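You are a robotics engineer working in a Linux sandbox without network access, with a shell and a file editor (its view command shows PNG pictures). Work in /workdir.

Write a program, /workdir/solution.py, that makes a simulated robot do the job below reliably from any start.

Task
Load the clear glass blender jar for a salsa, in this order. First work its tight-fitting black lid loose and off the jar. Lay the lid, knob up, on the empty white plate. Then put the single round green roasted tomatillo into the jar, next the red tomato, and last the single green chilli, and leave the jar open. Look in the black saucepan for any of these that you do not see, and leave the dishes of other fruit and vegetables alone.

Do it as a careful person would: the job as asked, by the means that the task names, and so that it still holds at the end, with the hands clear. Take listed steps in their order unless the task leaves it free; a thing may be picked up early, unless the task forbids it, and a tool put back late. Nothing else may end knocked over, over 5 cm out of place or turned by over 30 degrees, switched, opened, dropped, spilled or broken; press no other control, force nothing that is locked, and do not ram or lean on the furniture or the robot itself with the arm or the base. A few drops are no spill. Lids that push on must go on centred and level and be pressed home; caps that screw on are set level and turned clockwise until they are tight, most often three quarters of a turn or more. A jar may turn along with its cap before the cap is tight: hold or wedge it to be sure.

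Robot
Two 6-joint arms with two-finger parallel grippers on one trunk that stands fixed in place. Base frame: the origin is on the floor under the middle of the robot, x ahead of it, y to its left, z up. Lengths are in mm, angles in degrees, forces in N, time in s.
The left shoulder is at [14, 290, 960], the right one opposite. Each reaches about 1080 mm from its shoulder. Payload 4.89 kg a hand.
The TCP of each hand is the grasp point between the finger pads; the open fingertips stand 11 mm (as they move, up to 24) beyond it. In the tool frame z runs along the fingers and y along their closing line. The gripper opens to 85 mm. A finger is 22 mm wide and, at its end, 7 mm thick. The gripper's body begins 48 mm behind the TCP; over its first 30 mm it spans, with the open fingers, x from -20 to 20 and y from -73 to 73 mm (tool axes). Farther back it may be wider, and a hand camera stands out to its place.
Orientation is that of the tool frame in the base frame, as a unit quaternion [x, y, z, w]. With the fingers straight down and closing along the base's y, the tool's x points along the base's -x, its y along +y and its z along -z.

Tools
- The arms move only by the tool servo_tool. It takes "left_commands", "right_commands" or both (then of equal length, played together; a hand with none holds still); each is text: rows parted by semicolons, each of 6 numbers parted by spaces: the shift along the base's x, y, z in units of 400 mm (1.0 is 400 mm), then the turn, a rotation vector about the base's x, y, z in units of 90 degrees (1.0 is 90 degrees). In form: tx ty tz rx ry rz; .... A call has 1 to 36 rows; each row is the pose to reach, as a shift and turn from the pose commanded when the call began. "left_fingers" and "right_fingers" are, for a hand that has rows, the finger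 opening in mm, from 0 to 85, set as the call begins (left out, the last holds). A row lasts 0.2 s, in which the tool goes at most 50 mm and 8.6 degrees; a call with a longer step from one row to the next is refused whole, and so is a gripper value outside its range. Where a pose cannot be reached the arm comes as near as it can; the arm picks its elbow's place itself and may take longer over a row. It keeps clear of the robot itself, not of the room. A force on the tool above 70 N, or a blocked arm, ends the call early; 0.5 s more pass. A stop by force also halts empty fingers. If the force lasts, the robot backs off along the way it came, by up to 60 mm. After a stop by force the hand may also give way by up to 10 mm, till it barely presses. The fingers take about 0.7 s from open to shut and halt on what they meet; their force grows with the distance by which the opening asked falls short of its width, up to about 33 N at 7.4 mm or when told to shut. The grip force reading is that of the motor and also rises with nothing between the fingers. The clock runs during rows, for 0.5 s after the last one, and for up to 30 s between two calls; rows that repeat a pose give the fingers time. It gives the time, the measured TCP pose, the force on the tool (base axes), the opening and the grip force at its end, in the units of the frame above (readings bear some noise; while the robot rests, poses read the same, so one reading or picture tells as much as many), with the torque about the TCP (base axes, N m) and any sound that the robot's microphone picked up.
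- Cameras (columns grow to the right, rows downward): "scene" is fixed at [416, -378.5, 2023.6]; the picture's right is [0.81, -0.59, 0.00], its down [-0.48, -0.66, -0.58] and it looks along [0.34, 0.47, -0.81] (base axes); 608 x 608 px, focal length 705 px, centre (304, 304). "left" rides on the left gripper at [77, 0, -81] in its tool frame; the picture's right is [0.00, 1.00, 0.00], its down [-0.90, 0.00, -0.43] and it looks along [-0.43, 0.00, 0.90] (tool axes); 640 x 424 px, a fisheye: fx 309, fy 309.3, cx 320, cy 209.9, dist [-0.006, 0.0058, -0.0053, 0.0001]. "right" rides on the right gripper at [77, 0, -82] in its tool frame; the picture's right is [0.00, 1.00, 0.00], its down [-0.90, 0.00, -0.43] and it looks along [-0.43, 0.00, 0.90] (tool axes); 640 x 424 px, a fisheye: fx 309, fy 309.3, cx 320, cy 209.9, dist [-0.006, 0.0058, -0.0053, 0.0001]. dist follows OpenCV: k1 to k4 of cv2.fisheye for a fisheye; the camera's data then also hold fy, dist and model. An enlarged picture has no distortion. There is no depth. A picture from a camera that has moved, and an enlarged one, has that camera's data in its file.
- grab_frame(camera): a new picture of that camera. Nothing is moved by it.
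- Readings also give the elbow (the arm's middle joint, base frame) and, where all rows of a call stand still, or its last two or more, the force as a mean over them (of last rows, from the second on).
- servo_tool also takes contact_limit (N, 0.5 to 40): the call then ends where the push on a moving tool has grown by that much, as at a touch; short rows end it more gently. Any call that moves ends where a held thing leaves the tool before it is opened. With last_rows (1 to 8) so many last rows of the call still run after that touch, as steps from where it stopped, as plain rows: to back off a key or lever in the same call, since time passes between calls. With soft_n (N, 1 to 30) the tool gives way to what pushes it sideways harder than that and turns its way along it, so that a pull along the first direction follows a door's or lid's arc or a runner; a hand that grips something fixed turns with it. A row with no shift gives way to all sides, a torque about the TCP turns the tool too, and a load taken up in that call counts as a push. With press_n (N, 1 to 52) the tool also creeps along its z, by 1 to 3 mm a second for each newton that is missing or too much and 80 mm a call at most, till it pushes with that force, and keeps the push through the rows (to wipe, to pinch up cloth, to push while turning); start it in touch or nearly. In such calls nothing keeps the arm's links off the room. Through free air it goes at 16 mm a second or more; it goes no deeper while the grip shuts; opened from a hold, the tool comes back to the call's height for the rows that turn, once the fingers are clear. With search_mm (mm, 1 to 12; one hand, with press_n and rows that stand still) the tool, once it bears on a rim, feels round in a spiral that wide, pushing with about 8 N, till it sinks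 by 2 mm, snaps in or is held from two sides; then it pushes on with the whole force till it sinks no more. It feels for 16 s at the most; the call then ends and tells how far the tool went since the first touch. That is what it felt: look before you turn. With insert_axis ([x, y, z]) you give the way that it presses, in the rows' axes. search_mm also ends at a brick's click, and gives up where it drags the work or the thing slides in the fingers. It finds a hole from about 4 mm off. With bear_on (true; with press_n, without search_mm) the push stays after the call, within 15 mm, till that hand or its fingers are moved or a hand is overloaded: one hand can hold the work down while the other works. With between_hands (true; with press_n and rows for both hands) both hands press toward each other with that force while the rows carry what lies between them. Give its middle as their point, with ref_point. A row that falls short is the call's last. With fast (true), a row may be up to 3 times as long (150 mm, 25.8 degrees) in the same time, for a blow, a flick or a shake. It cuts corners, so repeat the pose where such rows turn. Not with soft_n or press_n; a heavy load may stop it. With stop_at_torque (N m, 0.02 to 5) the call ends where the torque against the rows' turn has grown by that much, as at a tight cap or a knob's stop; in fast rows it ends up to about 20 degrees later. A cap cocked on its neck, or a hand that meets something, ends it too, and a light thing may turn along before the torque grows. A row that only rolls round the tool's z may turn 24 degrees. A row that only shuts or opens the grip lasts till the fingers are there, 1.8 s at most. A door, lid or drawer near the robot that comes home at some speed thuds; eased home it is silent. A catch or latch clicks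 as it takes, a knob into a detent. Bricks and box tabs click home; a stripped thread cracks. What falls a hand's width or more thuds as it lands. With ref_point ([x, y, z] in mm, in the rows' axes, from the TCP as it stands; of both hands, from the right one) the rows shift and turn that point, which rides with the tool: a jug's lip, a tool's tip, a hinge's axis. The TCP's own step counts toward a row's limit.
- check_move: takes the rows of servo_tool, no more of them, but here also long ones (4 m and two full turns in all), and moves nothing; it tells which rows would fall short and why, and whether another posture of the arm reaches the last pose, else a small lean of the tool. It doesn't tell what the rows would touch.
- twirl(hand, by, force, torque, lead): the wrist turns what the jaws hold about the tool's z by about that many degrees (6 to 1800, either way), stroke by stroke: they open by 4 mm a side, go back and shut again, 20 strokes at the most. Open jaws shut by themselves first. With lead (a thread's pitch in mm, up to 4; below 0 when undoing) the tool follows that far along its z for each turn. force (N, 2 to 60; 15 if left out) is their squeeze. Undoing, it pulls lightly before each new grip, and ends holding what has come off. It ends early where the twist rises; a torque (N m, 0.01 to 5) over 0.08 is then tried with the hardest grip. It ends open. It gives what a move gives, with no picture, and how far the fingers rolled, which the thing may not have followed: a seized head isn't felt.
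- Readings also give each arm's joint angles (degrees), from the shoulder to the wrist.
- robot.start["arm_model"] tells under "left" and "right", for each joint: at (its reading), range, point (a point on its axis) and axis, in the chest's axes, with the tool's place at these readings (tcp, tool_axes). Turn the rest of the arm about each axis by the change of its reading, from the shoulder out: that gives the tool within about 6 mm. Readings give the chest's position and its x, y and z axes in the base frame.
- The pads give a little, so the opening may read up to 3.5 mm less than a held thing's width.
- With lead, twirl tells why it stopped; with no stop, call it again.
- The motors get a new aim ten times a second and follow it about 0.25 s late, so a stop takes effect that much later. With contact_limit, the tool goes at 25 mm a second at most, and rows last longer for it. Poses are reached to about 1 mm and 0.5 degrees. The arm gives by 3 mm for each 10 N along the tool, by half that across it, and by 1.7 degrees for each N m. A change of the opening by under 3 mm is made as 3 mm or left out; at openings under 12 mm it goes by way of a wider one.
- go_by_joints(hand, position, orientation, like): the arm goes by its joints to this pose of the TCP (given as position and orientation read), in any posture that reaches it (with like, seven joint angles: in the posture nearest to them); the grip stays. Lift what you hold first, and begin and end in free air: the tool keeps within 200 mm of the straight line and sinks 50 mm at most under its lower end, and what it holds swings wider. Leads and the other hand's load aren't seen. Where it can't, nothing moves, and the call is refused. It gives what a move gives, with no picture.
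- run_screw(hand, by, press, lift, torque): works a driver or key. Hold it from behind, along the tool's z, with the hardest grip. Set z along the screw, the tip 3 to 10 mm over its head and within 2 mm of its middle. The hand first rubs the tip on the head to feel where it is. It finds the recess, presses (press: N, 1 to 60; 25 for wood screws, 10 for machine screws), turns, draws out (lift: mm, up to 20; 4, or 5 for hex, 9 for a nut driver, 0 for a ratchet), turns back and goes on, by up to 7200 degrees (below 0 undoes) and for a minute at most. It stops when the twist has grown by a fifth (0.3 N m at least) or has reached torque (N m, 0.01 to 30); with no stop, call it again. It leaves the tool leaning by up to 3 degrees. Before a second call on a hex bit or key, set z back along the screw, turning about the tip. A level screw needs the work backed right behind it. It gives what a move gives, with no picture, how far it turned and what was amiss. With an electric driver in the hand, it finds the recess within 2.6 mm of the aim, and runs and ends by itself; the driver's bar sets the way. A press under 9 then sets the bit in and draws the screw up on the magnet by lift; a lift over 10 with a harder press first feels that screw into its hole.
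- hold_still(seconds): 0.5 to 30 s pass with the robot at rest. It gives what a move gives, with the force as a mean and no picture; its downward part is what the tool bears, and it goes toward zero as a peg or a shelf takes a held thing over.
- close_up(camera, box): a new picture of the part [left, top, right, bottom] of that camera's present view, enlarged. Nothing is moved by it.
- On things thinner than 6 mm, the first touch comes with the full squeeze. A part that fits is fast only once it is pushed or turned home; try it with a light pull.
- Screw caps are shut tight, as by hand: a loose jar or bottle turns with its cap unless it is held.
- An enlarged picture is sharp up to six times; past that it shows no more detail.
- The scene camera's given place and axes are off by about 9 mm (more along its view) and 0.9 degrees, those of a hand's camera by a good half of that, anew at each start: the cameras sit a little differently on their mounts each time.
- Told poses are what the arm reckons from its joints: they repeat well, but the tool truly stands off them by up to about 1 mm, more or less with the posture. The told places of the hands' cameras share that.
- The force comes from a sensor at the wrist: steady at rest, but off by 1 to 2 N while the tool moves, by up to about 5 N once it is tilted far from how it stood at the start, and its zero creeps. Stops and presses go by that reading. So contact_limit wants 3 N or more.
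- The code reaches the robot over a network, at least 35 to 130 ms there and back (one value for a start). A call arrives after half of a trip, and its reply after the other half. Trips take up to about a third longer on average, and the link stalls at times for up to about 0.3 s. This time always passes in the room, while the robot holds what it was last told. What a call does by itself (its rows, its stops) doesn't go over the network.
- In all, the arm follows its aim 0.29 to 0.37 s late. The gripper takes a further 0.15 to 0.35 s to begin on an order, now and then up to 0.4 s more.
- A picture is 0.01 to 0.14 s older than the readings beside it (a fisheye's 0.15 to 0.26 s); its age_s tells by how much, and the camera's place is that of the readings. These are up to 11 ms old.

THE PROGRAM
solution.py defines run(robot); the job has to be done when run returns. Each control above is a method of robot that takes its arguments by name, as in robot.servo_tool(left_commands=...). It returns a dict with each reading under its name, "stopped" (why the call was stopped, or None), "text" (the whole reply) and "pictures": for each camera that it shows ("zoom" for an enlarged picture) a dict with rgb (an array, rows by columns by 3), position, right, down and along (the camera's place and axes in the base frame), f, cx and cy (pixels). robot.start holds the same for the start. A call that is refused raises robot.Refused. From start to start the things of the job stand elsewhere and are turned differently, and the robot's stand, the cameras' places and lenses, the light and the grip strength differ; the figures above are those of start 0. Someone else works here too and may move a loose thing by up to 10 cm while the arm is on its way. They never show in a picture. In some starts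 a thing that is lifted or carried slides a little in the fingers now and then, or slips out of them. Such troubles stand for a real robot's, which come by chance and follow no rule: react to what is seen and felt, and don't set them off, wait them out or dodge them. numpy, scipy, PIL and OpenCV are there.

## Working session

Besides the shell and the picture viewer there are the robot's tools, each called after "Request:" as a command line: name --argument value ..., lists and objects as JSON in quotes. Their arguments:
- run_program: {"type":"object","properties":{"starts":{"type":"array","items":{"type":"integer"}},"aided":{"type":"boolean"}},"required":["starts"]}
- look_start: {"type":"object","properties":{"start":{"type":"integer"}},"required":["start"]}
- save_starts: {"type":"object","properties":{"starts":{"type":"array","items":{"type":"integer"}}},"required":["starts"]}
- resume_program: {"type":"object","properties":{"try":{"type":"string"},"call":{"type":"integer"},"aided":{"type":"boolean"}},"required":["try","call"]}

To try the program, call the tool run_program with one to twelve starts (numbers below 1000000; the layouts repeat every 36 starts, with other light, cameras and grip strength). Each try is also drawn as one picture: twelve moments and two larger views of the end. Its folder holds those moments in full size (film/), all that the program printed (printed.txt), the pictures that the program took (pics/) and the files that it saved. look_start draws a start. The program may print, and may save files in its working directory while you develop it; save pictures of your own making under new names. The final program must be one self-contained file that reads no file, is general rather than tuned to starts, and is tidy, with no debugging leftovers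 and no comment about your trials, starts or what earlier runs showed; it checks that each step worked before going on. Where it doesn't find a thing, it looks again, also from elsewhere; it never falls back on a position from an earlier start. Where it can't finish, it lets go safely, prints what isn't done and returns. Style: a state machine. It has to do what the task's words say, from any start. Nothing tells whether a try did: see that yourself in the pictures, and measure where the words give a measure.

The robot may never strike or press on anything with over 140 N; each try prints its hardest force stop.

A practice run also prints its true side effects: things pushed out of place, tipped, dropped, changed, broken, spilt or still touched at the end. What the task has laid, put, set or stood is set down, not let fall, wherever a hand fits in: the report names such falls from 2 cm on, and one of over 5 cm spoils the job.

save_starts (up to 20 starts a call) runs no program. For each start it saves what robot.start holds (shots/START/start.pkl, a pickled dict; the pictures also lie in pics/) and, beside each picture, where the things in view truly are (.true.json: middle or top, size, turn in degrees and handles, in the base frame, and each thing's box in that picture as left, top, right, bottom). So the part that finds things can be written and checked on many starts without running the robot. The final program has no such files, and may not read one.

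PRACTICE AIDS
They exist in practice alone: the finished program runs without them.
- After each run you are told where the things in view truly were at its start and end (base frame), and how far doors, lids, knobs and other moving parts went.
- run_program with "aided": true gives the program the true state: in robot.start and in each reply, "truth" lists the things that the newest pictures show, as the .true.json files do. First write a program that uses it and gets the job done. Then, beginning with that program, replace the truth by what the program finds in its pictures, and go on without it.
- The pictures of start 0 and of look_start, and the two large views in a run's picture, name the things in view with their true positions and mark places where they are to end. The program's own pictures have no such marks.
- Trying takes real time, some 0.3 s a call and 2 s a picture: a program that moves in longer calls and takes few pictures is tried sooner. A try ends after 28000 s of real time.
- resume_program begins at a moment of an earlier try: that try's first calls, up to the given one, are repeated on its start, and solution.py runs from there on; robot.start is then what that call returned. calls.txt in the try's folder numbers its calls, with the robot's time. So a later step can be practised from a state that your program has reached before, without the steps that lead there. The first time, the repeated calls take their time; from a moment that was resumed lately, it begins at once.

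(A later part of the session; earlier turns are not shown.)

Request:
run_program --starts '[0,3,4,10,13,17,20,30]' --aided true

```text
start 0: the program ran to its end; ended at 319 s after 178 calls; force stops 0; side effects: blender jar was pushed out of place; picture: runs/016_start0/film.png
truly, at the start (base frame, mm): blender jar middle [1046.0, 93.0, 1017.0], turned -13.0 degrees; blender lid middle [1022.0, 99.0, 1150.0], turned -13.0 degrees; enamel plate middle [849.0, 638.0, 911.0], turned 47.0 degrees; roasted tomatillo middle [939.0, -285.0, 964.0], turned -93.0 degrees; plum tomato middle [901.0, -205.0, 972.0], turned -95.0 degrees; jalapeno chilli middle [936.0, 270.0, 911.0], turned -8.0 degrees
truly, at the end (base frame, mm): blender jar middle [1089.0, 114.0, 1017.0], turned -116.0 degrees; blender lid middle [848.0, 638.0, 927.0], turned -29.0 degrees; enamel plate middle [849.0, 638.0, 911.0], turned 47.0 degrees; roasted tomatillo middle [1124.0, 136.0, 937.0], turned 71.0 degrees; plum tomato middle [1084.0, 123.0, 950.0], turned -60.0 degrees; jalapeno chilli middle [1102.0, 160.0, 940.0], turned -13.0 degrees
truly, parts that move: blender rotor turns from 0 (shut) to 360 (open) degrees: -0 at the start, -0.3 to 0.8 on the way, 0.8 at the end; pot drawer slides from 0 (shut) to 350 (open) mm: 0 at the start, 0 to 0 on the way, 0 at the end; oven knob turns from 0 (shut) to 240 (open) degrees: 0 at the start, 0 to 0 on the way, 0 at the end; oven light button slides from 0 (shut) to 4 (open) mm: -0 at the start, -0 to -0 on the way, -0 at the end; pan drawer slides from 0 (shut) to 350 (open) mm: 0 at the start, 0 to 0 on the way, 0 at the end; front left burner knob turns from 0 (shut) to 160 (open) degrees: 0 at the start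, 0 to 0 on the way, 0 at the end
Could not put it into the jar: the right hand cannot reach it.
Could not turn the jar back: the left hand cannot reach it.
Could not turn the jar back: the left hand cannot reach it.
Could not turn the jar back: the left hand cannot reach it.
Could not turn the jar back: the left hand cannot reach it.
Could not turn the jar back: the left hand cannot reach it.
Could not turn the jar back: the left hand cannot reach it.
Could not turn the jar back: the left hand cannot reach it.
Could not turn the jar back: the left hand cannot reach it.
Could not turn the jar back: the left hand cannot reach it.
Could not turn the jar back: the left hand cannot reach it.
The jar is loaded and open.
END clock 319 calls 178 cpu 10 troubles 0

start 3: the program ran to its end; ended at 227 s after 118 calls; force stops 0; side effects: none; picture: runs/016_start3/film.png
truly, at the start (base frame, mm): blender jar middle [914.0, 178.0, 1017.0], turned -93.0 degrees; blender lid middle [915.0, 202.0, 1150.0], turned -93.0 degrees; enamel plate middle [868.0, 440.0, 911.0], turned 152.0 degrees; roasted tomatillo middle [939.0, -285.0, 964.0], turned -93.0 degrees; plum tomato middle [901.0, -205.0, 972.0], turned -95.0 degrees; jalapeno chilli middle [1088.0, 172.0, 911.0], turned -29.0 degrees
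truly, at the end (base frame, mm): blender jar middle [914.0, 178.0, 1017.0], turned -95.0 degrees; blender lid middle [868.0, 440.0, 927.0], turned -34.0 degrees; enamel plate middle [868.0, 440.0, 911.0], turned 152.0 degrees; roasted tomatillo middle [894.0, 191.0, 935.0], turned -70.0 degrees; plum tomato middle [933.0, 213.0, 949.0], turned 116.0 degrees; jalapeno chilli middle [883.0, 211.0, 955.0], turned -134.0 degrees
truly, parts that move: blender rotor turns from 0 (shut) to 360 (open) degrees: -0 at the start, -0.6 to 3.8 on the way, 3.8 at the end; pot drawer slides from 0 (shut) to 350 (open) mm: 0 at the start, 0 to 0 on the way, 0 at the end; pan drawer slides from 0 (shut) to 350 (open) mm: 0 at the start, 0 to 0 on the way, 0 at the end; oven knob turns from 0 (shut) to 240 (open) degrees: 0 at the start, 0 to 0 on the way, 0 at the end; oven light button slides from 0 (shut) to 4 (open) mm: -0 at the start, -0 to -0 on the way, -0 at the end; front left burner knob turns from 0 (shut) to 160 (open) degrees: 0 at the start, 0 to 0 on the way, 0 at the end
The jar is loaded and open.
END clock 227 calls 118 cpu 10 troubles 0

start 4: the program ran to its end; ended at 200 s after 100 calls; force stops 0; side effects: none; picture: runs/016_start4/film.png
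truly, at the start (base frame, mm): blender jar middle [878.0, 292.0, 1017.0], turned -13.0 degrees; blender lid middle [854.0, 298.0, 1150.0], turned -13.0 degrees; enamel plate middle [765.0, 709.0, 911.0], turned -152.0 degrees; roasted tomatillo middle [889.0, -285.0, 964.0], turned -93.0 degrees; plum tomato middle [851.0, -205.0, 972.0], turned -95.0 degrees; jalapeno chilli middle [994.0, 487.0, 911.0], turned -88.0 degrees
truly, at the end (base frame, mm): blender jar middle [872.0, 298.0, 1017.0], turned -8.0 degrees; blender lid middle [764.0, 708.0, 927.0], turned -28.0 degrees; enamel plate middle [765.0, 709.0, 911.0], turned -152.0 degrees; roasted tomatillo middle [823.0, 295.0, 935.0], turned 147.0 degrees; plum tomato middle [868.0, 290.0, 954.0], turned -153.0 degrees; jalapeno chilli middle [853.0, 319.0, 934.0], turned -14.0 degrees; saucepan middle [903.0, -308.0, 1005.0], turned -52.0 degrees
truly, parts that move: blender rotor turns from 0 (shut) to 360 (open) degrees: -0 at the start, -48.9 to -0 on the way, -48.9 at the end; pot drawer slides from 0 (shut) to 350 (open) mm: 0 at the start, 0 to 0 on the way, 0 at the end; oven knob turns from 0 (shut) to 240 (open) degrees: 0 at the start, 0 to 0 on the way, 0 at the end; pan drawer slides from 0 (shut) to 350 (open) mm: 0 at the start, 0 to 0 on the way, 0 at the end; oven light button slides from 0 (shut) to 4 (open) mm: -0 at the start, -0 to -0 on the way, -0 at the end; front left burner knob turns from 0 (shut) to 160 (open) degrees: 0 at the start, 0 to 0 on the way, 0 at the end; back left burner knob turns from 0 (shut) to 160 (open) degrees: 0 at the start, 0 to 0 on the way, 0 at the end; centre burner knob turns from 0 (shut) to 160 (open) degrees: 0 at the start, 0 to 0 on the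 way, 0 at the end
The jar is loaded and open.
END clock 200 calls 100 cpu 12 troubles 0

start 10: the program ran to its end; ended at 162 s after 81 calls; force stops 0; side effects: none; picture: runs/016_start10/film.png
truly, at the start (base frame, mm): blender jar middle [753.0, 122.0, 1017.0], turned 176.0 degrees; blender lid middle [777.0, 120.0, 1150.0], turned 176.0 degrees; enamel plate middle [865.0, 536.0, 911.0], turned -66.0 degrees; roasted tomatillo middle [889.0, -285.0, 964.0], turned -93.0 degrees; plum tomato middle [851.0, -205.0, 972.0], turned -95.0 degrees; jalapeno chilli middle [1015.0, 31.0, 911.0], turned -102.0 degrees
truly, at the end (base frame, mm): blender jar middle [754.0, 121.0, 1017.0], turned 176.0 degrees; blender lid middle [865.0, 536.0, 927.0], turned -174.0 degrees; enamel plate middle [865.0, 536.0, 911.0], turned -66.0 degrees; roasted tomatillo middle [754.0, 116.0, 935.0], turned -60.0 degrees; plum tomato middle [797.0, 108.0, 949.0], turned -132.0 degrees; jalapeno chilli middle [772.0, 134.0, 954.0], turned -82.0 degrees; saucepan middle [903.0, -308.0, 1005.0], turned -52.0 degrees
truly, parts that move: blender rotor turns from 0 (shut) to 360 (open) degrees: -0 at the start, -1 to -0 on the way, -0.9 at the end; oven knob turns from 0 (shut) to 240 (open) degrees: 0 at the start, 0 to 0 on the way, 0 at the end; pot drawer slides from 0 (shut) to 350 (open) mm: 0 at the start, 0 to 0 on the way, 0 at the end; oven light button slides from 0 (shut) to 4 (open) mm: -0 at the start, -0 to -0 on the way, -0 at the end; pan drawer slides from 0 (shut) to 350 (open) mm: 0 at the start, 0 to 0 on the way, 0 at the end; front left burner knob turns from 0 (shut) to 160 (open) degrees: 0 at the start, 0 to 0 on the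 way, 0 at the end
The jar is loaded and open.
END clock 161 calls 81 cpu 14 troubles 0

start 13: the program ran to its end; ended at 210 s after 107 calls; force stops 0; side effects: none; picture: runs/016_start13/film.png
truly, at the start (base frame, mm): blender jar middle [881.0, 102.0, 1017.0], turned 40.0 degrees; blender lid middle [863.0, 87.0, 1150.0], turned 40.0 degrees; enamel plate middle [746.0, 662.0, 911.0], turned 178.0 degrees; roasted tomatillo middle [889.0, -284.0, 964.0], turned -93.0 degrees; plum tomato middle [851.0, -205.0, 972.0], turned -95.0 degrees; jalapeno chilli middle [919.0, 596.0, 911.0], turned 126.0 degrees
truly, at the end (base frame, mm): blender jar middle [882.0, 101.0, 1017.0], turned 38.0 degrees; blender lid middle [747.0, 663.0, 927.0], turned -120.0 degrees; enamel plate middle [746.0, 662.0, 911.0], turned 178.0 degrees; roasted tomatillo middle [861.0, 110.0, 935.0], turned -144.0 degrees; plum tomato middle [854.0, 66.0, 947.0], turned 167.0 degrees; jalapeno chilli middle [891.0, 99.0, 944.0], turned -73.0 degrees; saucepan middle [903.0, -308.0, 1005.0], turned -52.0 degrees
truly, parts that move: blender rotor turns from 0 (shut) to 360 (open) degrees: -0 at the start, -5.7 to -0 on the way, -1.2 at the end; pot drawer slides from 0 (shut) to 350 (open) mm: 0 at the start, 0 to 0 on the way, 0 at the end; oven knob turns from 0 (shut) to 240 (open) degrees: 0 at the start, 0 to 0 on the way, 0 at the end; oven light button slides from 0 (shut) to 4 (open) mm: -0 at the start, -0 to -0 on the way, -0 at the end; pan drawer slides from 0 (shut) to 350 (open) mm: 0 at the start, 0 to 0 on the way, 0 at the end; front left burner knob turns from 0 (shut) to 160 (open) degrees: 0 at the start, 0 to 0 on the way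, 0 at the end
Could not pull the lid off: the right hand did not arrive.
The jar is loaded and open.
END clock 210 calls 107 cpu 13 troubles 1

start 17: the program ran to its end; ended at 261 s after 134 calls; force stops 0; side effects: none; picture: runs/016_start17/film.png
truly, at the start (base frame, mm): blender jar middle [771.0, 191.0, 1017.0], turned 50.0 degrees; blender lid middle [755.0, 173.0, 1150.0], turned 50.0 degrees; enamel plate middle [764.0, 623.0, 911.0], turned -152.0 degrees; roasted tomatillo middle [889.0, -284.0, 964.0], turned -93.0 degrees; plum tomato middle [851.0, -205.0, 972.0], turned -95.0 degrees; jalapeno chilli middle [1061.0, 191.0, 911.0], turned 3.0 degrees
truly, at the end (base frame, mm): blender jar middle [766.0, 189.0, 1017.0], turned 46.0 degrees; blender lid middle [764.0, 624.0, 927.0], turned -155.0 degrees; enamel plate middle [764.0, 623.0, 911.0], turned -152.0 degrees; roasted tomatillo middle [747.0, 198.0, 936.0], turned 158.0 degrees; plum tomato middle [736.0, 155.0, 947.0], turned 142.0 degrees; jalapeno chilli middle [773.0, 164.0, 943.0], turned -94.0 degrees; saucepan middle [903.0, -308.0, 1005.0], turned -52.0 degrees
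truly, parts that move: blender rotor turns from 0 (shut) to 360 (open) degrees: -0 at the start, -1 to -0 on the way, -1 at the end; pot drawer slides from 0 (shut) to 350 (open) mm: 0 at the start, 0 to 0 on the way, 0 at the end; pan drawer slides from 0 (shut) to 350 (open) mm: 0 at the start, 0 to 0 on the way, 0 at the end; oven knob turns from 0 (shut) to 240 (open) degrees: 0 at the start, 0 to 0 on the way, 0 at the end; oven light button slides from 0 (shut) to 4 (open) mm: -0 at the start, -0 to -0 on the way, -0 at the end; front left burner knob turns from 0 (shut) to 160 (open) degrees: 0 at the start, 0 to 0 on the way, 0 at the end
The jar is loaded and open.
END clock 261 calls 134 cpu 18 troubles 0

start 20: the program ran to its end; ended at 194 s after 99 calls; force stops 0; side effects: none; picture: runs/016_start20/film.png
truly, at the start (base frame, mm): blender jar middle [849.0, 50.0, 1017.0], turned -29.0 degrees; blender lid middle [828.0, 62.0, 1150.0], turned -29.0 degrees; enamel plate middle [784.0, 423.0, 911.0], turned 146.0 degrees; roasted tomatillo middle [889.0, -334.0, 964.0], turned -93.0 degrees; plum tomato middle [851.0, -255.0, 972.0], turned -95.0 degrees; jalapeno chilli middle [1013.0, 237.0, 911.0], turned -44.0 degrees
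truly, at the end (base frame, mm): blender jar middle [847.0, 52.0, 1017.0], turned -30.0 degrees; blender lid middle [784.0, 424.0, 927.0], turned -16.0 degrees; enamel plate middle [784.0, 423.0, 911.0], turned 146.0 degrees; roasted tomatillo middle [816.0, 42.0, 938.0], turned 84.0 degrees; plum tomato middle [815.0, 81.0, 948.0], turned -138.0 degrees; jalapeno chilli middle [851.0, 46.0, 944.0], turned 49.0 degrees; saucepan middle [903.0, -358.0, 1005.0], turned -52.0 degrees
truly, parts that move: blender rotor turns from 0 (shut) to 360 (open) degrees: -0 at the start, -0.9 to 0.3 on the way, -0.9 at the end; pot drawer slides from 0 (shut) to 350 (open) mm: 0 at the start, 0 to 0 on the way, 0 at the end; oven knob turns from 0 (shut) to 240 (open) degrees: 0 at the start, 0 to 0 on the way, 0 at the end; oven light button slides from 0 (shut) to 4 (open) mm: -0 at the start, -0 to -0 on the way, -0 at the end; front left burner knob turns from 0 (shut) to 160 (open) degrees: 0 at the start, 0 to 0 on the way, 0 at the end; pan drawer slides from 0 (shut) to 350 (open) mm: 0 at the start, 0 to 0 on the way, 0 at the end; back left burner knob turns from 0 (shut) to 160 (open) degrees: 0 at the start, 0 to 0 on the way, 0 at the end; centre burner knob turns from 0 (shut) to 160 (open) degrees: 0 at the start, 0 to 0 on the way, 0 at the end
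The jar is loaded and open.
END clock 194 calls 99 cpu 14 troubles 0

start 30: the program ran to its end; ended at 268 s after 135 calls; force stops 0; side effects: blender jar was pushed out of place; picture: runs/016_start30/film.png
truly, at the start (base frame, mm): blender jar middle [804.0, 107.0, 1017.0], turned -28.0 degrees; blender lid middle [783.0, 118.0, 1150.0], turned -28.0 degrees; enamel plate middle [884.0, 362.0, 911.0], turned -161.0 degrees; roasted tomatillo middle [939.0, -284.0, 964.0], turned -93.0 degrees; plum tomato middle [901.0, -205.0, 972.0], turned -95.0 degrees; jalapeno chilli middle [980.0, 80.0, 911.0], turned -101.0 degrees
truly, at the end (base frame, mm): blender jar middle [789.0, 94.0, 1017.0], turned -79.0 degrees; blender lid middle [884.0, 362.0, 927.0], turned -88.0 degrees; enamel plate middle [884.0, 362.0, 911.0], turned -161.0 degrees; roasted tomatillo middle [767.0, 99.0, 935.0], turned -27.0 degrees; plum tomato middle [784.0, 138.0, 952.0], turned 159.0 degrees; jalapeno chilli middle [863.0, 52.0, 912.0], turned -171.0 degrees
truly, parts that move: blender rotor turns from 0 (shut) to 360 (open) degrees: -0 at the start, -1.4 to -0 on the way, -1.4 at the end; oven knob turns from 0 (shut) to 240 (open) degrees: 0 at the start, 0 to 0 on the way, 0 at the end; oven light button slides from 0 (shut) to 4 (open) mm: -0 at the start, -0 to -0 on the way, -0 at the end; front left burner knob turns from 0 (shut) to 160 (open) degrees: 0 at the start, 0 to 0 on the way, 0 at the end; pot drawer slides from 0 (shut) to 350 (open) mm: 0 at the start, 0 to 0 on the way, 0 at the end; pan drawer slides from 0 (shut) to 350 (open) mm: 0 at the start, 0 to 0 on the way, 0 at the end; back left burner knob turns from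 0 (shut) to 160 (open) degrees: 0 at the start, 0 to 0 on the way, 0 at the end; centre burner knob turns from 0 (shut) to 160 (open) degrees: 0 at the start, 0 to 0 on the way, 0 at the end
Could not put it into the jar: the load has left the fingers.
Could not pick an ingredient up: the left hand cannot reach it.
Could not pick an ingredient up: the left hand cannot reach it.
Could not pick an ingredient up: the left hand cannot reach it.
Could not pick an ingredient up: the left hand cannot reach it.
Could not pick an ingredient up: the left hand cannot reach it.
Could not pick an ingredient up: the left hand cannot reach it.
Could not pick an ingredient up: the left hand cannot reach it.
Could not pick an ingredient up: the left hand cannot reach it.
Could not pick an ingredient up: the left hand cannot reach it.
Could not pick an ingredient up: the left hand cannot reach it.
Not done: the chilli is not in the jar.
END clock 267 calls 135 cpu 34 troubles 0
```

```bash
cd /workdir && ls && ls src dev runs && wc -l src/*.py dev/*.py && cat build.sh
```

```text
build.sh
dev
pics
runs
shots
solution.py
src
start0
view
dev:
bott.pkl
bott.py
e1.py
e10.py
e2.py
e3.py
e4.py
e5.py
e6.py
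e7.py
e8.py
e9.py
feas.py
feas2.py
feas3.py
feas4.py
geo.py
hook_log.py
hook_truth.py
lay.py
lib0.py
mock.py
mont.py
tab.py
tile.py
util.py

runs:
003_start1
004_start1
005_start1
006_start1
007_start1
008_start1
009_start41
009_start5
009_start7
009_start9
010_start7
011_start7
012_start7
013_start7
014_start7
015_start0
015_start10
015_start13
015_start17
015_start20
015_start3
015_start30
015_start4
016_start0
016_start10
016_start13
016_start17
016_start20
016_start3
016_start30
016_start4

src:
a_head.py
b_arm.py
c_world.py
d_plan.py
e_see.py
f_drive.py
g_job.py
  132 src/a_head.py
   91 src/b_arm.py
  157 src/c_world.py
  252 src/d_plan.py
   13 src/e_see.py
   93 src/f_drive.py
  616 src/g_job.py
   26 dev/bott.py
   15 dev/e1.py
   30 dev/e10.py
   20 dev/e2.py
   29 dev/e3.py
   22 dev/e4.py
   21 dev/e5.py
   54 dev/e6.py
   31 dev/e7.py
   20 dev/e8.py
   23 dev/e9.py
   26 dev/feas.py
    7 dev/feas2.py
    7 dev/feas3.py
   11 dev/feas4.py
   19 dev/geo.py
   60 dev/hook_log.py
   33 dev/hook_truth.py
   10 dev/lay.py
   72 dev/lib0.py
   59 dev/mock.py
    9 dev/mont.py
   10 dev/tab.py
   12 dev/tile.py
   20 dev/util.py
 2000 total
#!/bin/bash
# build.sh [hooks...] : solution.py = src + dev hooks
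cd /workdir; cat src/[a-g]_*.py > solution.py
for h in "$@"; do cat dev/hook_$h.py >> solution.py; done
python -c "import ast;ast.parse(open('solution.py').read())" && wc -l solution.py
```

```bash
cd /workdir && cat src/a_head.py src/b_arm.py src/c_world.py
```

```text
"""Load the blender jar for a salsa.

The lid is pulled off by its knob while the other hand holds the jar's handle, and is laid on the plate.
Then the tomatillo, the tomato and the chilli go into the jar, in that order.

Lengths are in mm, angles in degrees and forces in N, all in the robot's base frame.
"""
import heapq
from collections import Counter
from dataclasses import dataclass, field, replace
from enum import Enum

import cv2
import numpy as np
from scipy import ndimage
from scipy.optimize import least_squares
from scipy.spatial.transform import Rotation

# ---------------------------------------------------------------- the kitchen and its things

COUNTER_X, COUNTER_Z = 480.0, 900.0  # nothing of the kitchen is nearer than COUNTER_X
GRATE_Z = 946.0
CUPBOARD_X, CUPBOARD_Z = 900.0, 1500.0

COLLAR_R, COLLAR_Z = 49.0, 925.0
RIM_R, RIM_Z = 73.0, 1135.0
JAR_WALL, WALL_LEAN = 6.0, 5.5
HANDLE_R, HANDLE_LOW_Z, HANDLE_TOP_Z, HANDLE_HALF = 107.0, 981.0, 1111.0, 10.0
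LID_R, LID_Z = 76.0, 1149.0
KNOB_R, KNOB_Z = 20.5, 1168.0
LID_HEIGHT = 41.0  # from the lid's underside to the middle of its knob
PLATE_R, PLATE_Z, PLATE_WELL_Z = 102.0, 922.0, 904.0
PAN_R, PAN_Z, PAN_FLOOR_R, PAN_FLOOR_Z = 107.0, 1035.0, 97.0, 947.0


@dataclass(frozen=True)
class Kind:
    """What an ingredient is like."""
    name: str
    length: float
    width: float
    height: float

    @property
    def is_long(self):
        return self.length > 1.2 * self.width


TOMATILLO = Kind("tomatillo", 37.0, 36.0, 34.0)
TOMATO = Kind("tomato", 72.0, 47.0, 50.0)
CHILLI = Kind("chilli", 70.0, 26.0, 24.0)
RECIPE = (TOMATILLO, TOMATO, CHILLI)

# ---------------------------------------------------------------- geometry

UP = np.array([0.0, 0.0, 1.0])


def norm(v):
    return np.linalg.norm(v, axis=-1)


def dot(a, b):
    return (a * b).sum(-1)


def unit(v):
    return v / np.maximum(norm(v), 1e-9)[..., None]


def wrap(angle):
    return (angle + 180.0) % 360.0 - 180.0


def heading(yaw):
    """The level unit vector(s) at this angle from the base's x."""
    yaw = np.radians(yaw)
    return np.stack([np.cos(yaw), np.sin(yaw), np.zeros_like(yaw)], -1)


def bearing(v):
    return np.degrees(np.arctan2(v[..., 1], v[..., 0]))


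def at_height(point, z):
    return np.array([point[0], point[1], z], float)


def yawed(angle):
    """Rotation matrices about the vertical."""
    x = heading(np.asarray(angle, float))
    return np.stack([x, np.cross(UP, x), np.broadcast_to(UP, x.shape)], -1)


def grid(*axes):
    """Every combination of the given values, as one flat array for each."""
    return [a.ravel() for a in np.meshgrid(*(np.asarray(a, float) for a in axes), indexing="ij")]


def tool_frames(yaw, pitch, roll):
    """Tool frames whose fingers head to yaw and dip by pitch; at roll 0 the camera is on the lower side."""
    yaw, pitch, roll = np.broadcast_arrays(*(np.asarray(a, float) for a in (yaw, pitch, roll)))
    pitch, roll = np.radians(pitch)[..., None], np.radians(roll)[..., None]
    z = heading(yaw) * np.cos(pitch) - UP * np.sin(pitch)
    side = heading(yaw + 90.0)
    x = np.cross(side, z) * np.cos(roll) + side * np.sin(roll)
    return np.stack([x, np.cross(z, x), z], -1)


def turn_between(a, b):
    """The angle between two (stacks of) frames."""
    return np.degrees(np.arccos(np.clip(((a * b).sum((-1, -2)) - 1.0) / 2.0, -1.0, 1.0)))


def segment_distance(points, a, b):
    a, b = np.asarray(a, float), np.asarray(b, float)
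    share = np.clip(dot(points - a, b - a) / max(dot(b - a, b - a), 1e-9), 0.0, 1.0)
    return norm(points - a - share[..., None] * (b - a))


def post_distance(points, middle, radius, top):
    """Signed distance to an upright cylinder."""
    out = norm(points[..., :2] - middle[:2]) - radius
    over = points[..., 2] - top
    return np.hypot(np.maximum(out, 0.0), np.maximum(over, 0.0)) + np.minimum(np.maximum(out, over), 0.0)


def profile(points, middle):
    """Radius and height of points about an upright axis."""
    return np.stack([norm(points[..., :2] - middle[:2]), points[..., 2]], -1)


# ---------------------------------------------------------------- the arms

HANDS = ("left", "right")
SIDE = {"left": 1.0, "right": -1.0}
OTHER = {"left": "right", "right": "left"}
UPPER_ARM, FOREARM, WRIST_SIDE, WRIST_RISE, WRIST_TO_TCP = 425.0, 392.0, 134.0, 100.0, 242.0
JOINT_LOW = np.array([-160.0, -88.0, 17.0, -58.0, 14.0, -172.0])
JOINT_HIGH = np.array([160.0, 105.0, 155.0, 265.0, 166.0, 172.0])
OPEN = 85.0
CAMERA_PLACE = np.array([77.0, 0.0, -81.0])


def arm_base(hand):
    return np.array([60.0, 420.0 * SIDE[hand], 960.0])


def joints_for(hand, position, frame):
    """The six joint angles that give these tool poses; NaN where the arm is too short."""
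    side, x, z = SIDE[hand], frame[..., 0], frame[..., 2]
    wrist = position - WRIST_TO_TCP * z - arm_base(hand)
    with np.errstate(invalid="ignore"):
        swing = bearing(wrist) + side * np.degrees(np.arcsin(WRIST_SIDE / norm(wrist[..., :2])))
        out, across = heading(swing), heading(swing + 90.0)
        rise = unit(np.cross(z, across))
        far, high = dot(wrist - WRIST_RISE * rise, out), (wrist - WRIST_RISE * rise)[..., 2]
        bend = np.arccos((far ** 2 + high ** 2 - UPPER_ARM ** 2 - FOREARM ** 2) / (2 * UPPER_ARM * FOREARM))
    lean = np.arctan2(far, high) - np.arctan2(FOREARM * np.sin(bend), UPPER_ARM + FOREARM * np.cos(bend))
    nod = lean + bend + np.arctan2(rise[..., 2], dot(rise, out))
    tilt = np.arccos(np.clip(-side * dot(z, across), -1.0, 1.0))
    roll = side * np.arctan2(dot(np.cross(rise, x), z), -dot(rise, x))
    return np.degrees(np.stack([-side * np.radians(swing), lean, bend, nod, tilt, roll], -1))


def within_range(joints):
    return ((joints >= JOINT_LOW) & (joints <= JOINT_HIGH)).all(-1)


def arm_shape(hand, joints):
    """Tool position, tool frame and the arm's links (start, end, radius, sphere count) at these joint angles."""
    side, base = SIDE[hand], arm_base(hand)
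    out, across = heading(-side * joints[..., 0]), heading(90.0 - side * joints[..., 0])
    lean, bend, nod, tilt, roll = (np.radians(joints[..., i:i + 1]) for i in range(1, 6))
    elbow = base + UPPER_ARM * (np.sin(lean) * out + np.cos(lean) * UP)
    joint = elbow + FOREARM * (np.sin(lean + bend) * out + np.cos(lean + bend) * UP)
    rise = np.cos(nod - lean - bend) * out + np.sin(nod - lean - bend) * UP
    inward = -side * across
    wrist = joint + WRIST_SIDE * inward + WRIST_RISE * rise
    z = np.cos(tilt) * inward + np.sin(tilt) * np.cross(across, rise)
    x = -np.cos(roll) * rise + side * np.sin(roll) * np.cross(z, rise)
    links = ((base + WRIST_SIDE * inward, elbow + WRIST_SIDE * inward, 62.0, 5),
             (elbow, joint, 44.0, 9),
             (joint - 15.0 * inward, joint + WRIST_SIDE * inward, 43.0, 5),
             (wrist - 112.0 * rise, wrist + 12.0 * rise, 43.0, 4),
             (wrist - 22.0 * z, wrist + 112.0 * z, 42.0, 5))
    return wrist + WRIST_TO_TCP * z, np.stack([x, np.cross(z, x), z], -1), links


def fingertip(opening):
    """How far the fingertips stand beyond the TCP."""
    return np.sqrt(57.5 ** 2 - (opening / 2 - 5.5) ** 2) - 33.0


def pad_corners(opening):
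    return np.stack(grid([-11, 11], [-opening / 2 - 7, opening / 2 + 7], [fingertip(opening)]), -1)


def hand_spheres(opening):
    """Spheres (x, y, z, radius) in the tool frame that cover the gripper and its camera."""
    half, tip = opening / 2, fingertip(opening)
    knuckle = np.array([half + 23.0, tip - 51.0])
    crank = np.array([61.0 + 0.05 * opening, -93.0 + 0.2 * (OPEN - opening)])
    pivot = np.array([13.0, -80.0])
    finger = [(7.5, half + 3.5, tip - back, 3.8) for back in (3.5, 14.0, 25.0)]
    finger += [(5.0, half + 9.0, tip - 35.0, 9.0), (6.0, *knuckle, 8.5), (6.0, *crank, 9.0),
               (6.0, *(knuckle + crank) / 2, 8.5), (12.0, half + 5.0, tip - 47.0, 8.5),
               (12.0, *(pivot + (half + 5.0, tip - 47.0)) / 2, 8.5)]
    spheres = [(sx * x, sy * y, z, r) for x, y, z, r in finger for sx in (-1, 1) for sy in (-1, 1)]
    spheres += [(0, y, -85, 26) for y in (-20, 20)] + [(0, 0, -112, 39), (54, 0, -116, 15)]
    spheres += [(x, y, z, 12) for x, z in ((78, -95), (90, -99), (86, -110)) for y in (-7, 7)]
    return np.array(spheres, float)


def body_spheres(hand, joints, opening, load=None):
    """Middles and radii of the spheres that cover an arm, its hand and the load (spheres in the tool frame)."""
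    position, frame, links = arm_shape(hand, joints)
    tool = hand_spheres(opening) if load is None else np.vstack([hand_spheres(opening), load])
    middles = [a[..., None, :] + np.linspace(0, 1, n)[:, None] * (b - a)[..., None, :] for a, b, _, n in links]
    middles.append(position[..., None, :] + tool[:, :3] @ np.swapaxes(frame, -1, -2))
    return np.concatenate(middles, -2), np.concatenate([np.full(n, r) for _, _, r, n in links] + [tool[:, 3]])


# ---------------------------------------------------------------- what is known about the room

@dataclass
class Item:
    """An ingredient where it lies."""
    kind: Kind
    middle: np.ndarray
    yaw: float = 0.0

    def core(self):
        half = heading(self.yaw) * (self.kind.length - self.kind.width) / 2
        return self.middle - half, self.middle + half

    def distance(self, points):
        return segment_distance(points, *self.core()) - self.kind.width / 2

    def spheres(self):
        return np.c_[np.linspace(*self.core(), 3), np.full(3, self.kind.width / 2)]


def lid_spheres(knob):
    rings = [knob + radius * heading(np.arange(0.0, 360.0, step)) - 29.0 * UP for radius, step in ((66, 18), (35, 60))]
    return np.c_[np.vstack(rings), np.full(26, 12.0)]


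@dataclass
class World:
    jar: np.ndarray = None      # a point of the jar's axis
    handle: float = None        # the bearing of its handle
    knob: np.ndarray = None     # the middle of the lid's knob, None while the lid is held
    plate: np.ndarray = None
    pan: np.ndarray = None
    stove_edge: float = None    # the stove lies at smaller y
    items: dict = field(default_factory=dict)
    clutter: list = field(default_factory=list)  # upright cylinders: (middle, radius, top)

    @property
    def lid_is_on(self):
        return self.knob is not None and self.knob[2] > RIM_Z

    @property
    def lid_is_laid(self):
        return (self.knob is not None and not self.lid_is_on
                and norm(self.knob[:2] - self.plate[:2]) < PLATE_R - LID_R)

    @property
    def counter_front(self):
        """The counter reaches at least this near, since the plate and the jar stand on it."""
        return min(self.plate[0] - PLATE_R, self.jar[0] - COLLAR_R)

    def without(self, kind):
        return replace(self, items={k: item for k, item in self.items.items() if k != kind})

    def gap(self, points, *but):
        """The distance from points to the nearest thing, leaving out those named."""
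        return np.min([distance() for name, distance in self.distances(points).items() if name not in but], 0)

    def ground(self, point):
        """The height of what a thing at this place lies on."""
        if self.pan is not None and norm(point[:2] - self.pan[:2]) < PAN_R:
            return PAN_FLOOR_Z
        if self.plate is not None and norm(point[:2] - self.plate[:2]) < PLATE_R:
            return PLATE_WELL_Z + 4.0
        return GRATE_Z if point[1] < self.stove_edge else COUNTER_Z

    def distances(self, points):
        """Functions, by the obstacle's name, that give the distance from these points to it."""
        x, y, z = points[..., 0], points[..., 1], points[..., 2]
        parts = {"counter": lambda: np.maximum(z - COUNTER_Z, COUNTER_X - x),
                 "cupboard": lambda: np.maximum(CUPBOARD_X - x, CUPBOARD_Z - z)}
        if self.stove_edge is not None:
            parts["stove"] = lambda: np.maximum(np.maximum(z - GRATE_Z, y - self.stove_edge), COUNTER_X - x)
        if self.jar is not None:
            parts["jar"] = lambda: self.jar_distance(points)
            parts["handle"] = lambda: self.handle_distance(points)
        if self.knob is not None:
            parts["lid"] = lambda: np.maximum(post_distance(points, self.knob, LID_R, self.knob[2] - KNOB_Z + LID_Z),
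                                              self.knob[2] - LID_HEIGHT - z)
            parts["knob"] = lambda: np.maximum(post_distance(points, self.knob, KNOB_R, self.knob[2] + 5.0),
                                               self.knob[2] - LID_HEIGHT - z)
        if self.plate is not None:
            parts["plate"] = lambda: post_distance(points, self.plate, PLATE_R + 3.0, PLATE_Z)
        if self.pan is not None:
            parts["pan"] = lambda: segment_distance(profile(points, self.pan), (PAN_FLOOR_R, PAN_FLOOR_Z),
                                                    (PAN_R - 2.0, PAN_Z - 2.0)) - 2.5
        if self.clutter:
            parts["clutter"] = lambda: np.min([post_distance(points, *post) for post in self.clutter], 0)
        for kind, item in self.items.items():
            parts[kind.name] = lambda item=item: item.distance(points)
        return parts

    def jar_distance(self, points):
        half = JAR_WALL / 2
        return segment_distance(profile(points, self.jar), (COLLAR_R + 1.0 - half, COUNTER_Z),
                                (RIM_R - half, RIM_Z - half)) - half

    def handle_distance(self, points):
        """While the handle's bearing is unknown, it counts as standing all round the jar."""
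        flat, aside = profile(points, self.jar), 0.0
        if self.handle is not None:
            offset = points - self.jar
            flat = np.stack([offset @ heading(self.handle), points[..., 2]], -1)
            aside = offset @ heading(self.handle + 90.0)
        corners = ((RIM_R, HANDLE_TOP_Z), (HANDLE_R + 2.0, HANDLE_TOP_Z),
                   (HANDLE_R - 2.0, HANDLE_LOW_Z), (COLLAR_R + 10.0, HANDLE_LOW_Z))
        gaps = [segment_distance(flat, a, b) for a, b in zip(corners, corners[1:])]
        return np.hypot(np.min(gaps, 0), aside) - HANDLE_HALF


ARM_GAP = 12.0      # extra room between the two arms
TOUCH = np.inf      # the allowance for an obstacle that may be touched
PAD_EASE = 12.0     # the pads may come this much nearer to the worktop than to things whose places are measured


@dataclass
class Space:
    """The room that one arm has, with its fingers at one opening and, perhaps, a load."""
    world: World
    hand: str
    opening: float
    other: tuple = None         # the other arm's spheres
    load: np.ndarray = None
    allow: dict = field(default_factory=dict)  # by an obstacle's name, how much nearer it may be approached

    def allowing(self, **allow):
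        return replace(self, allow={**self.allow, **allow})

    def clearance(self, joints):
        """The least gap to any obstacle, for each row of joint angles; very low where they are out of range."""
        result = np.full(len(joints), -1e3)
        usable = np.flatnonzero(within_range(joints))
        for first in range(0, len(usable), 400):
            rows = usable[first:first + 400]
            middles, radii = body_spheres(self.hand, joints[rows], self.opening, self.load)
            ease = PAD_EASE * (radii < 4.0)
            gaps = [distance() + self.allow.get(name, 0.0) + (ease if name in ("counter", "stove") else 0.0)
                    for name, distance in self.world.distances(middles).items() if self.allow.get(name) != TOUCH]
            if self.other is not None:
                others, sizes = self.other
                squares = dot(middles, middles)[..., None] - 2.0 * middles @ others.T + dot(others, others)
                gaps.append((np.sqrt(np.maximum(squares, 0.0)) - sizes).min(-1) - ARM_GAP)
            result[rows] = (np.min(gaps, 0) - radii).min(-1)
        return result

    def along(self, positions, frames, shifts):
        """For each pose, the least clearance while the tool is moved by each of the shifts in turn."""
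        least, before = np.full(len(positions), np.inf), None
        for shift in shifts:
            joints = joints_for(self.hand, positions + shift, frames)
            if before is not None:
                least[~(np.abs(joints - before).max(-1) < 60.0)] = -1e3
            alive = least > -5.0
            least[alive] = np.minimum(least[alive], self.clearance(joints[alive]))
            before = joints
        return least
```

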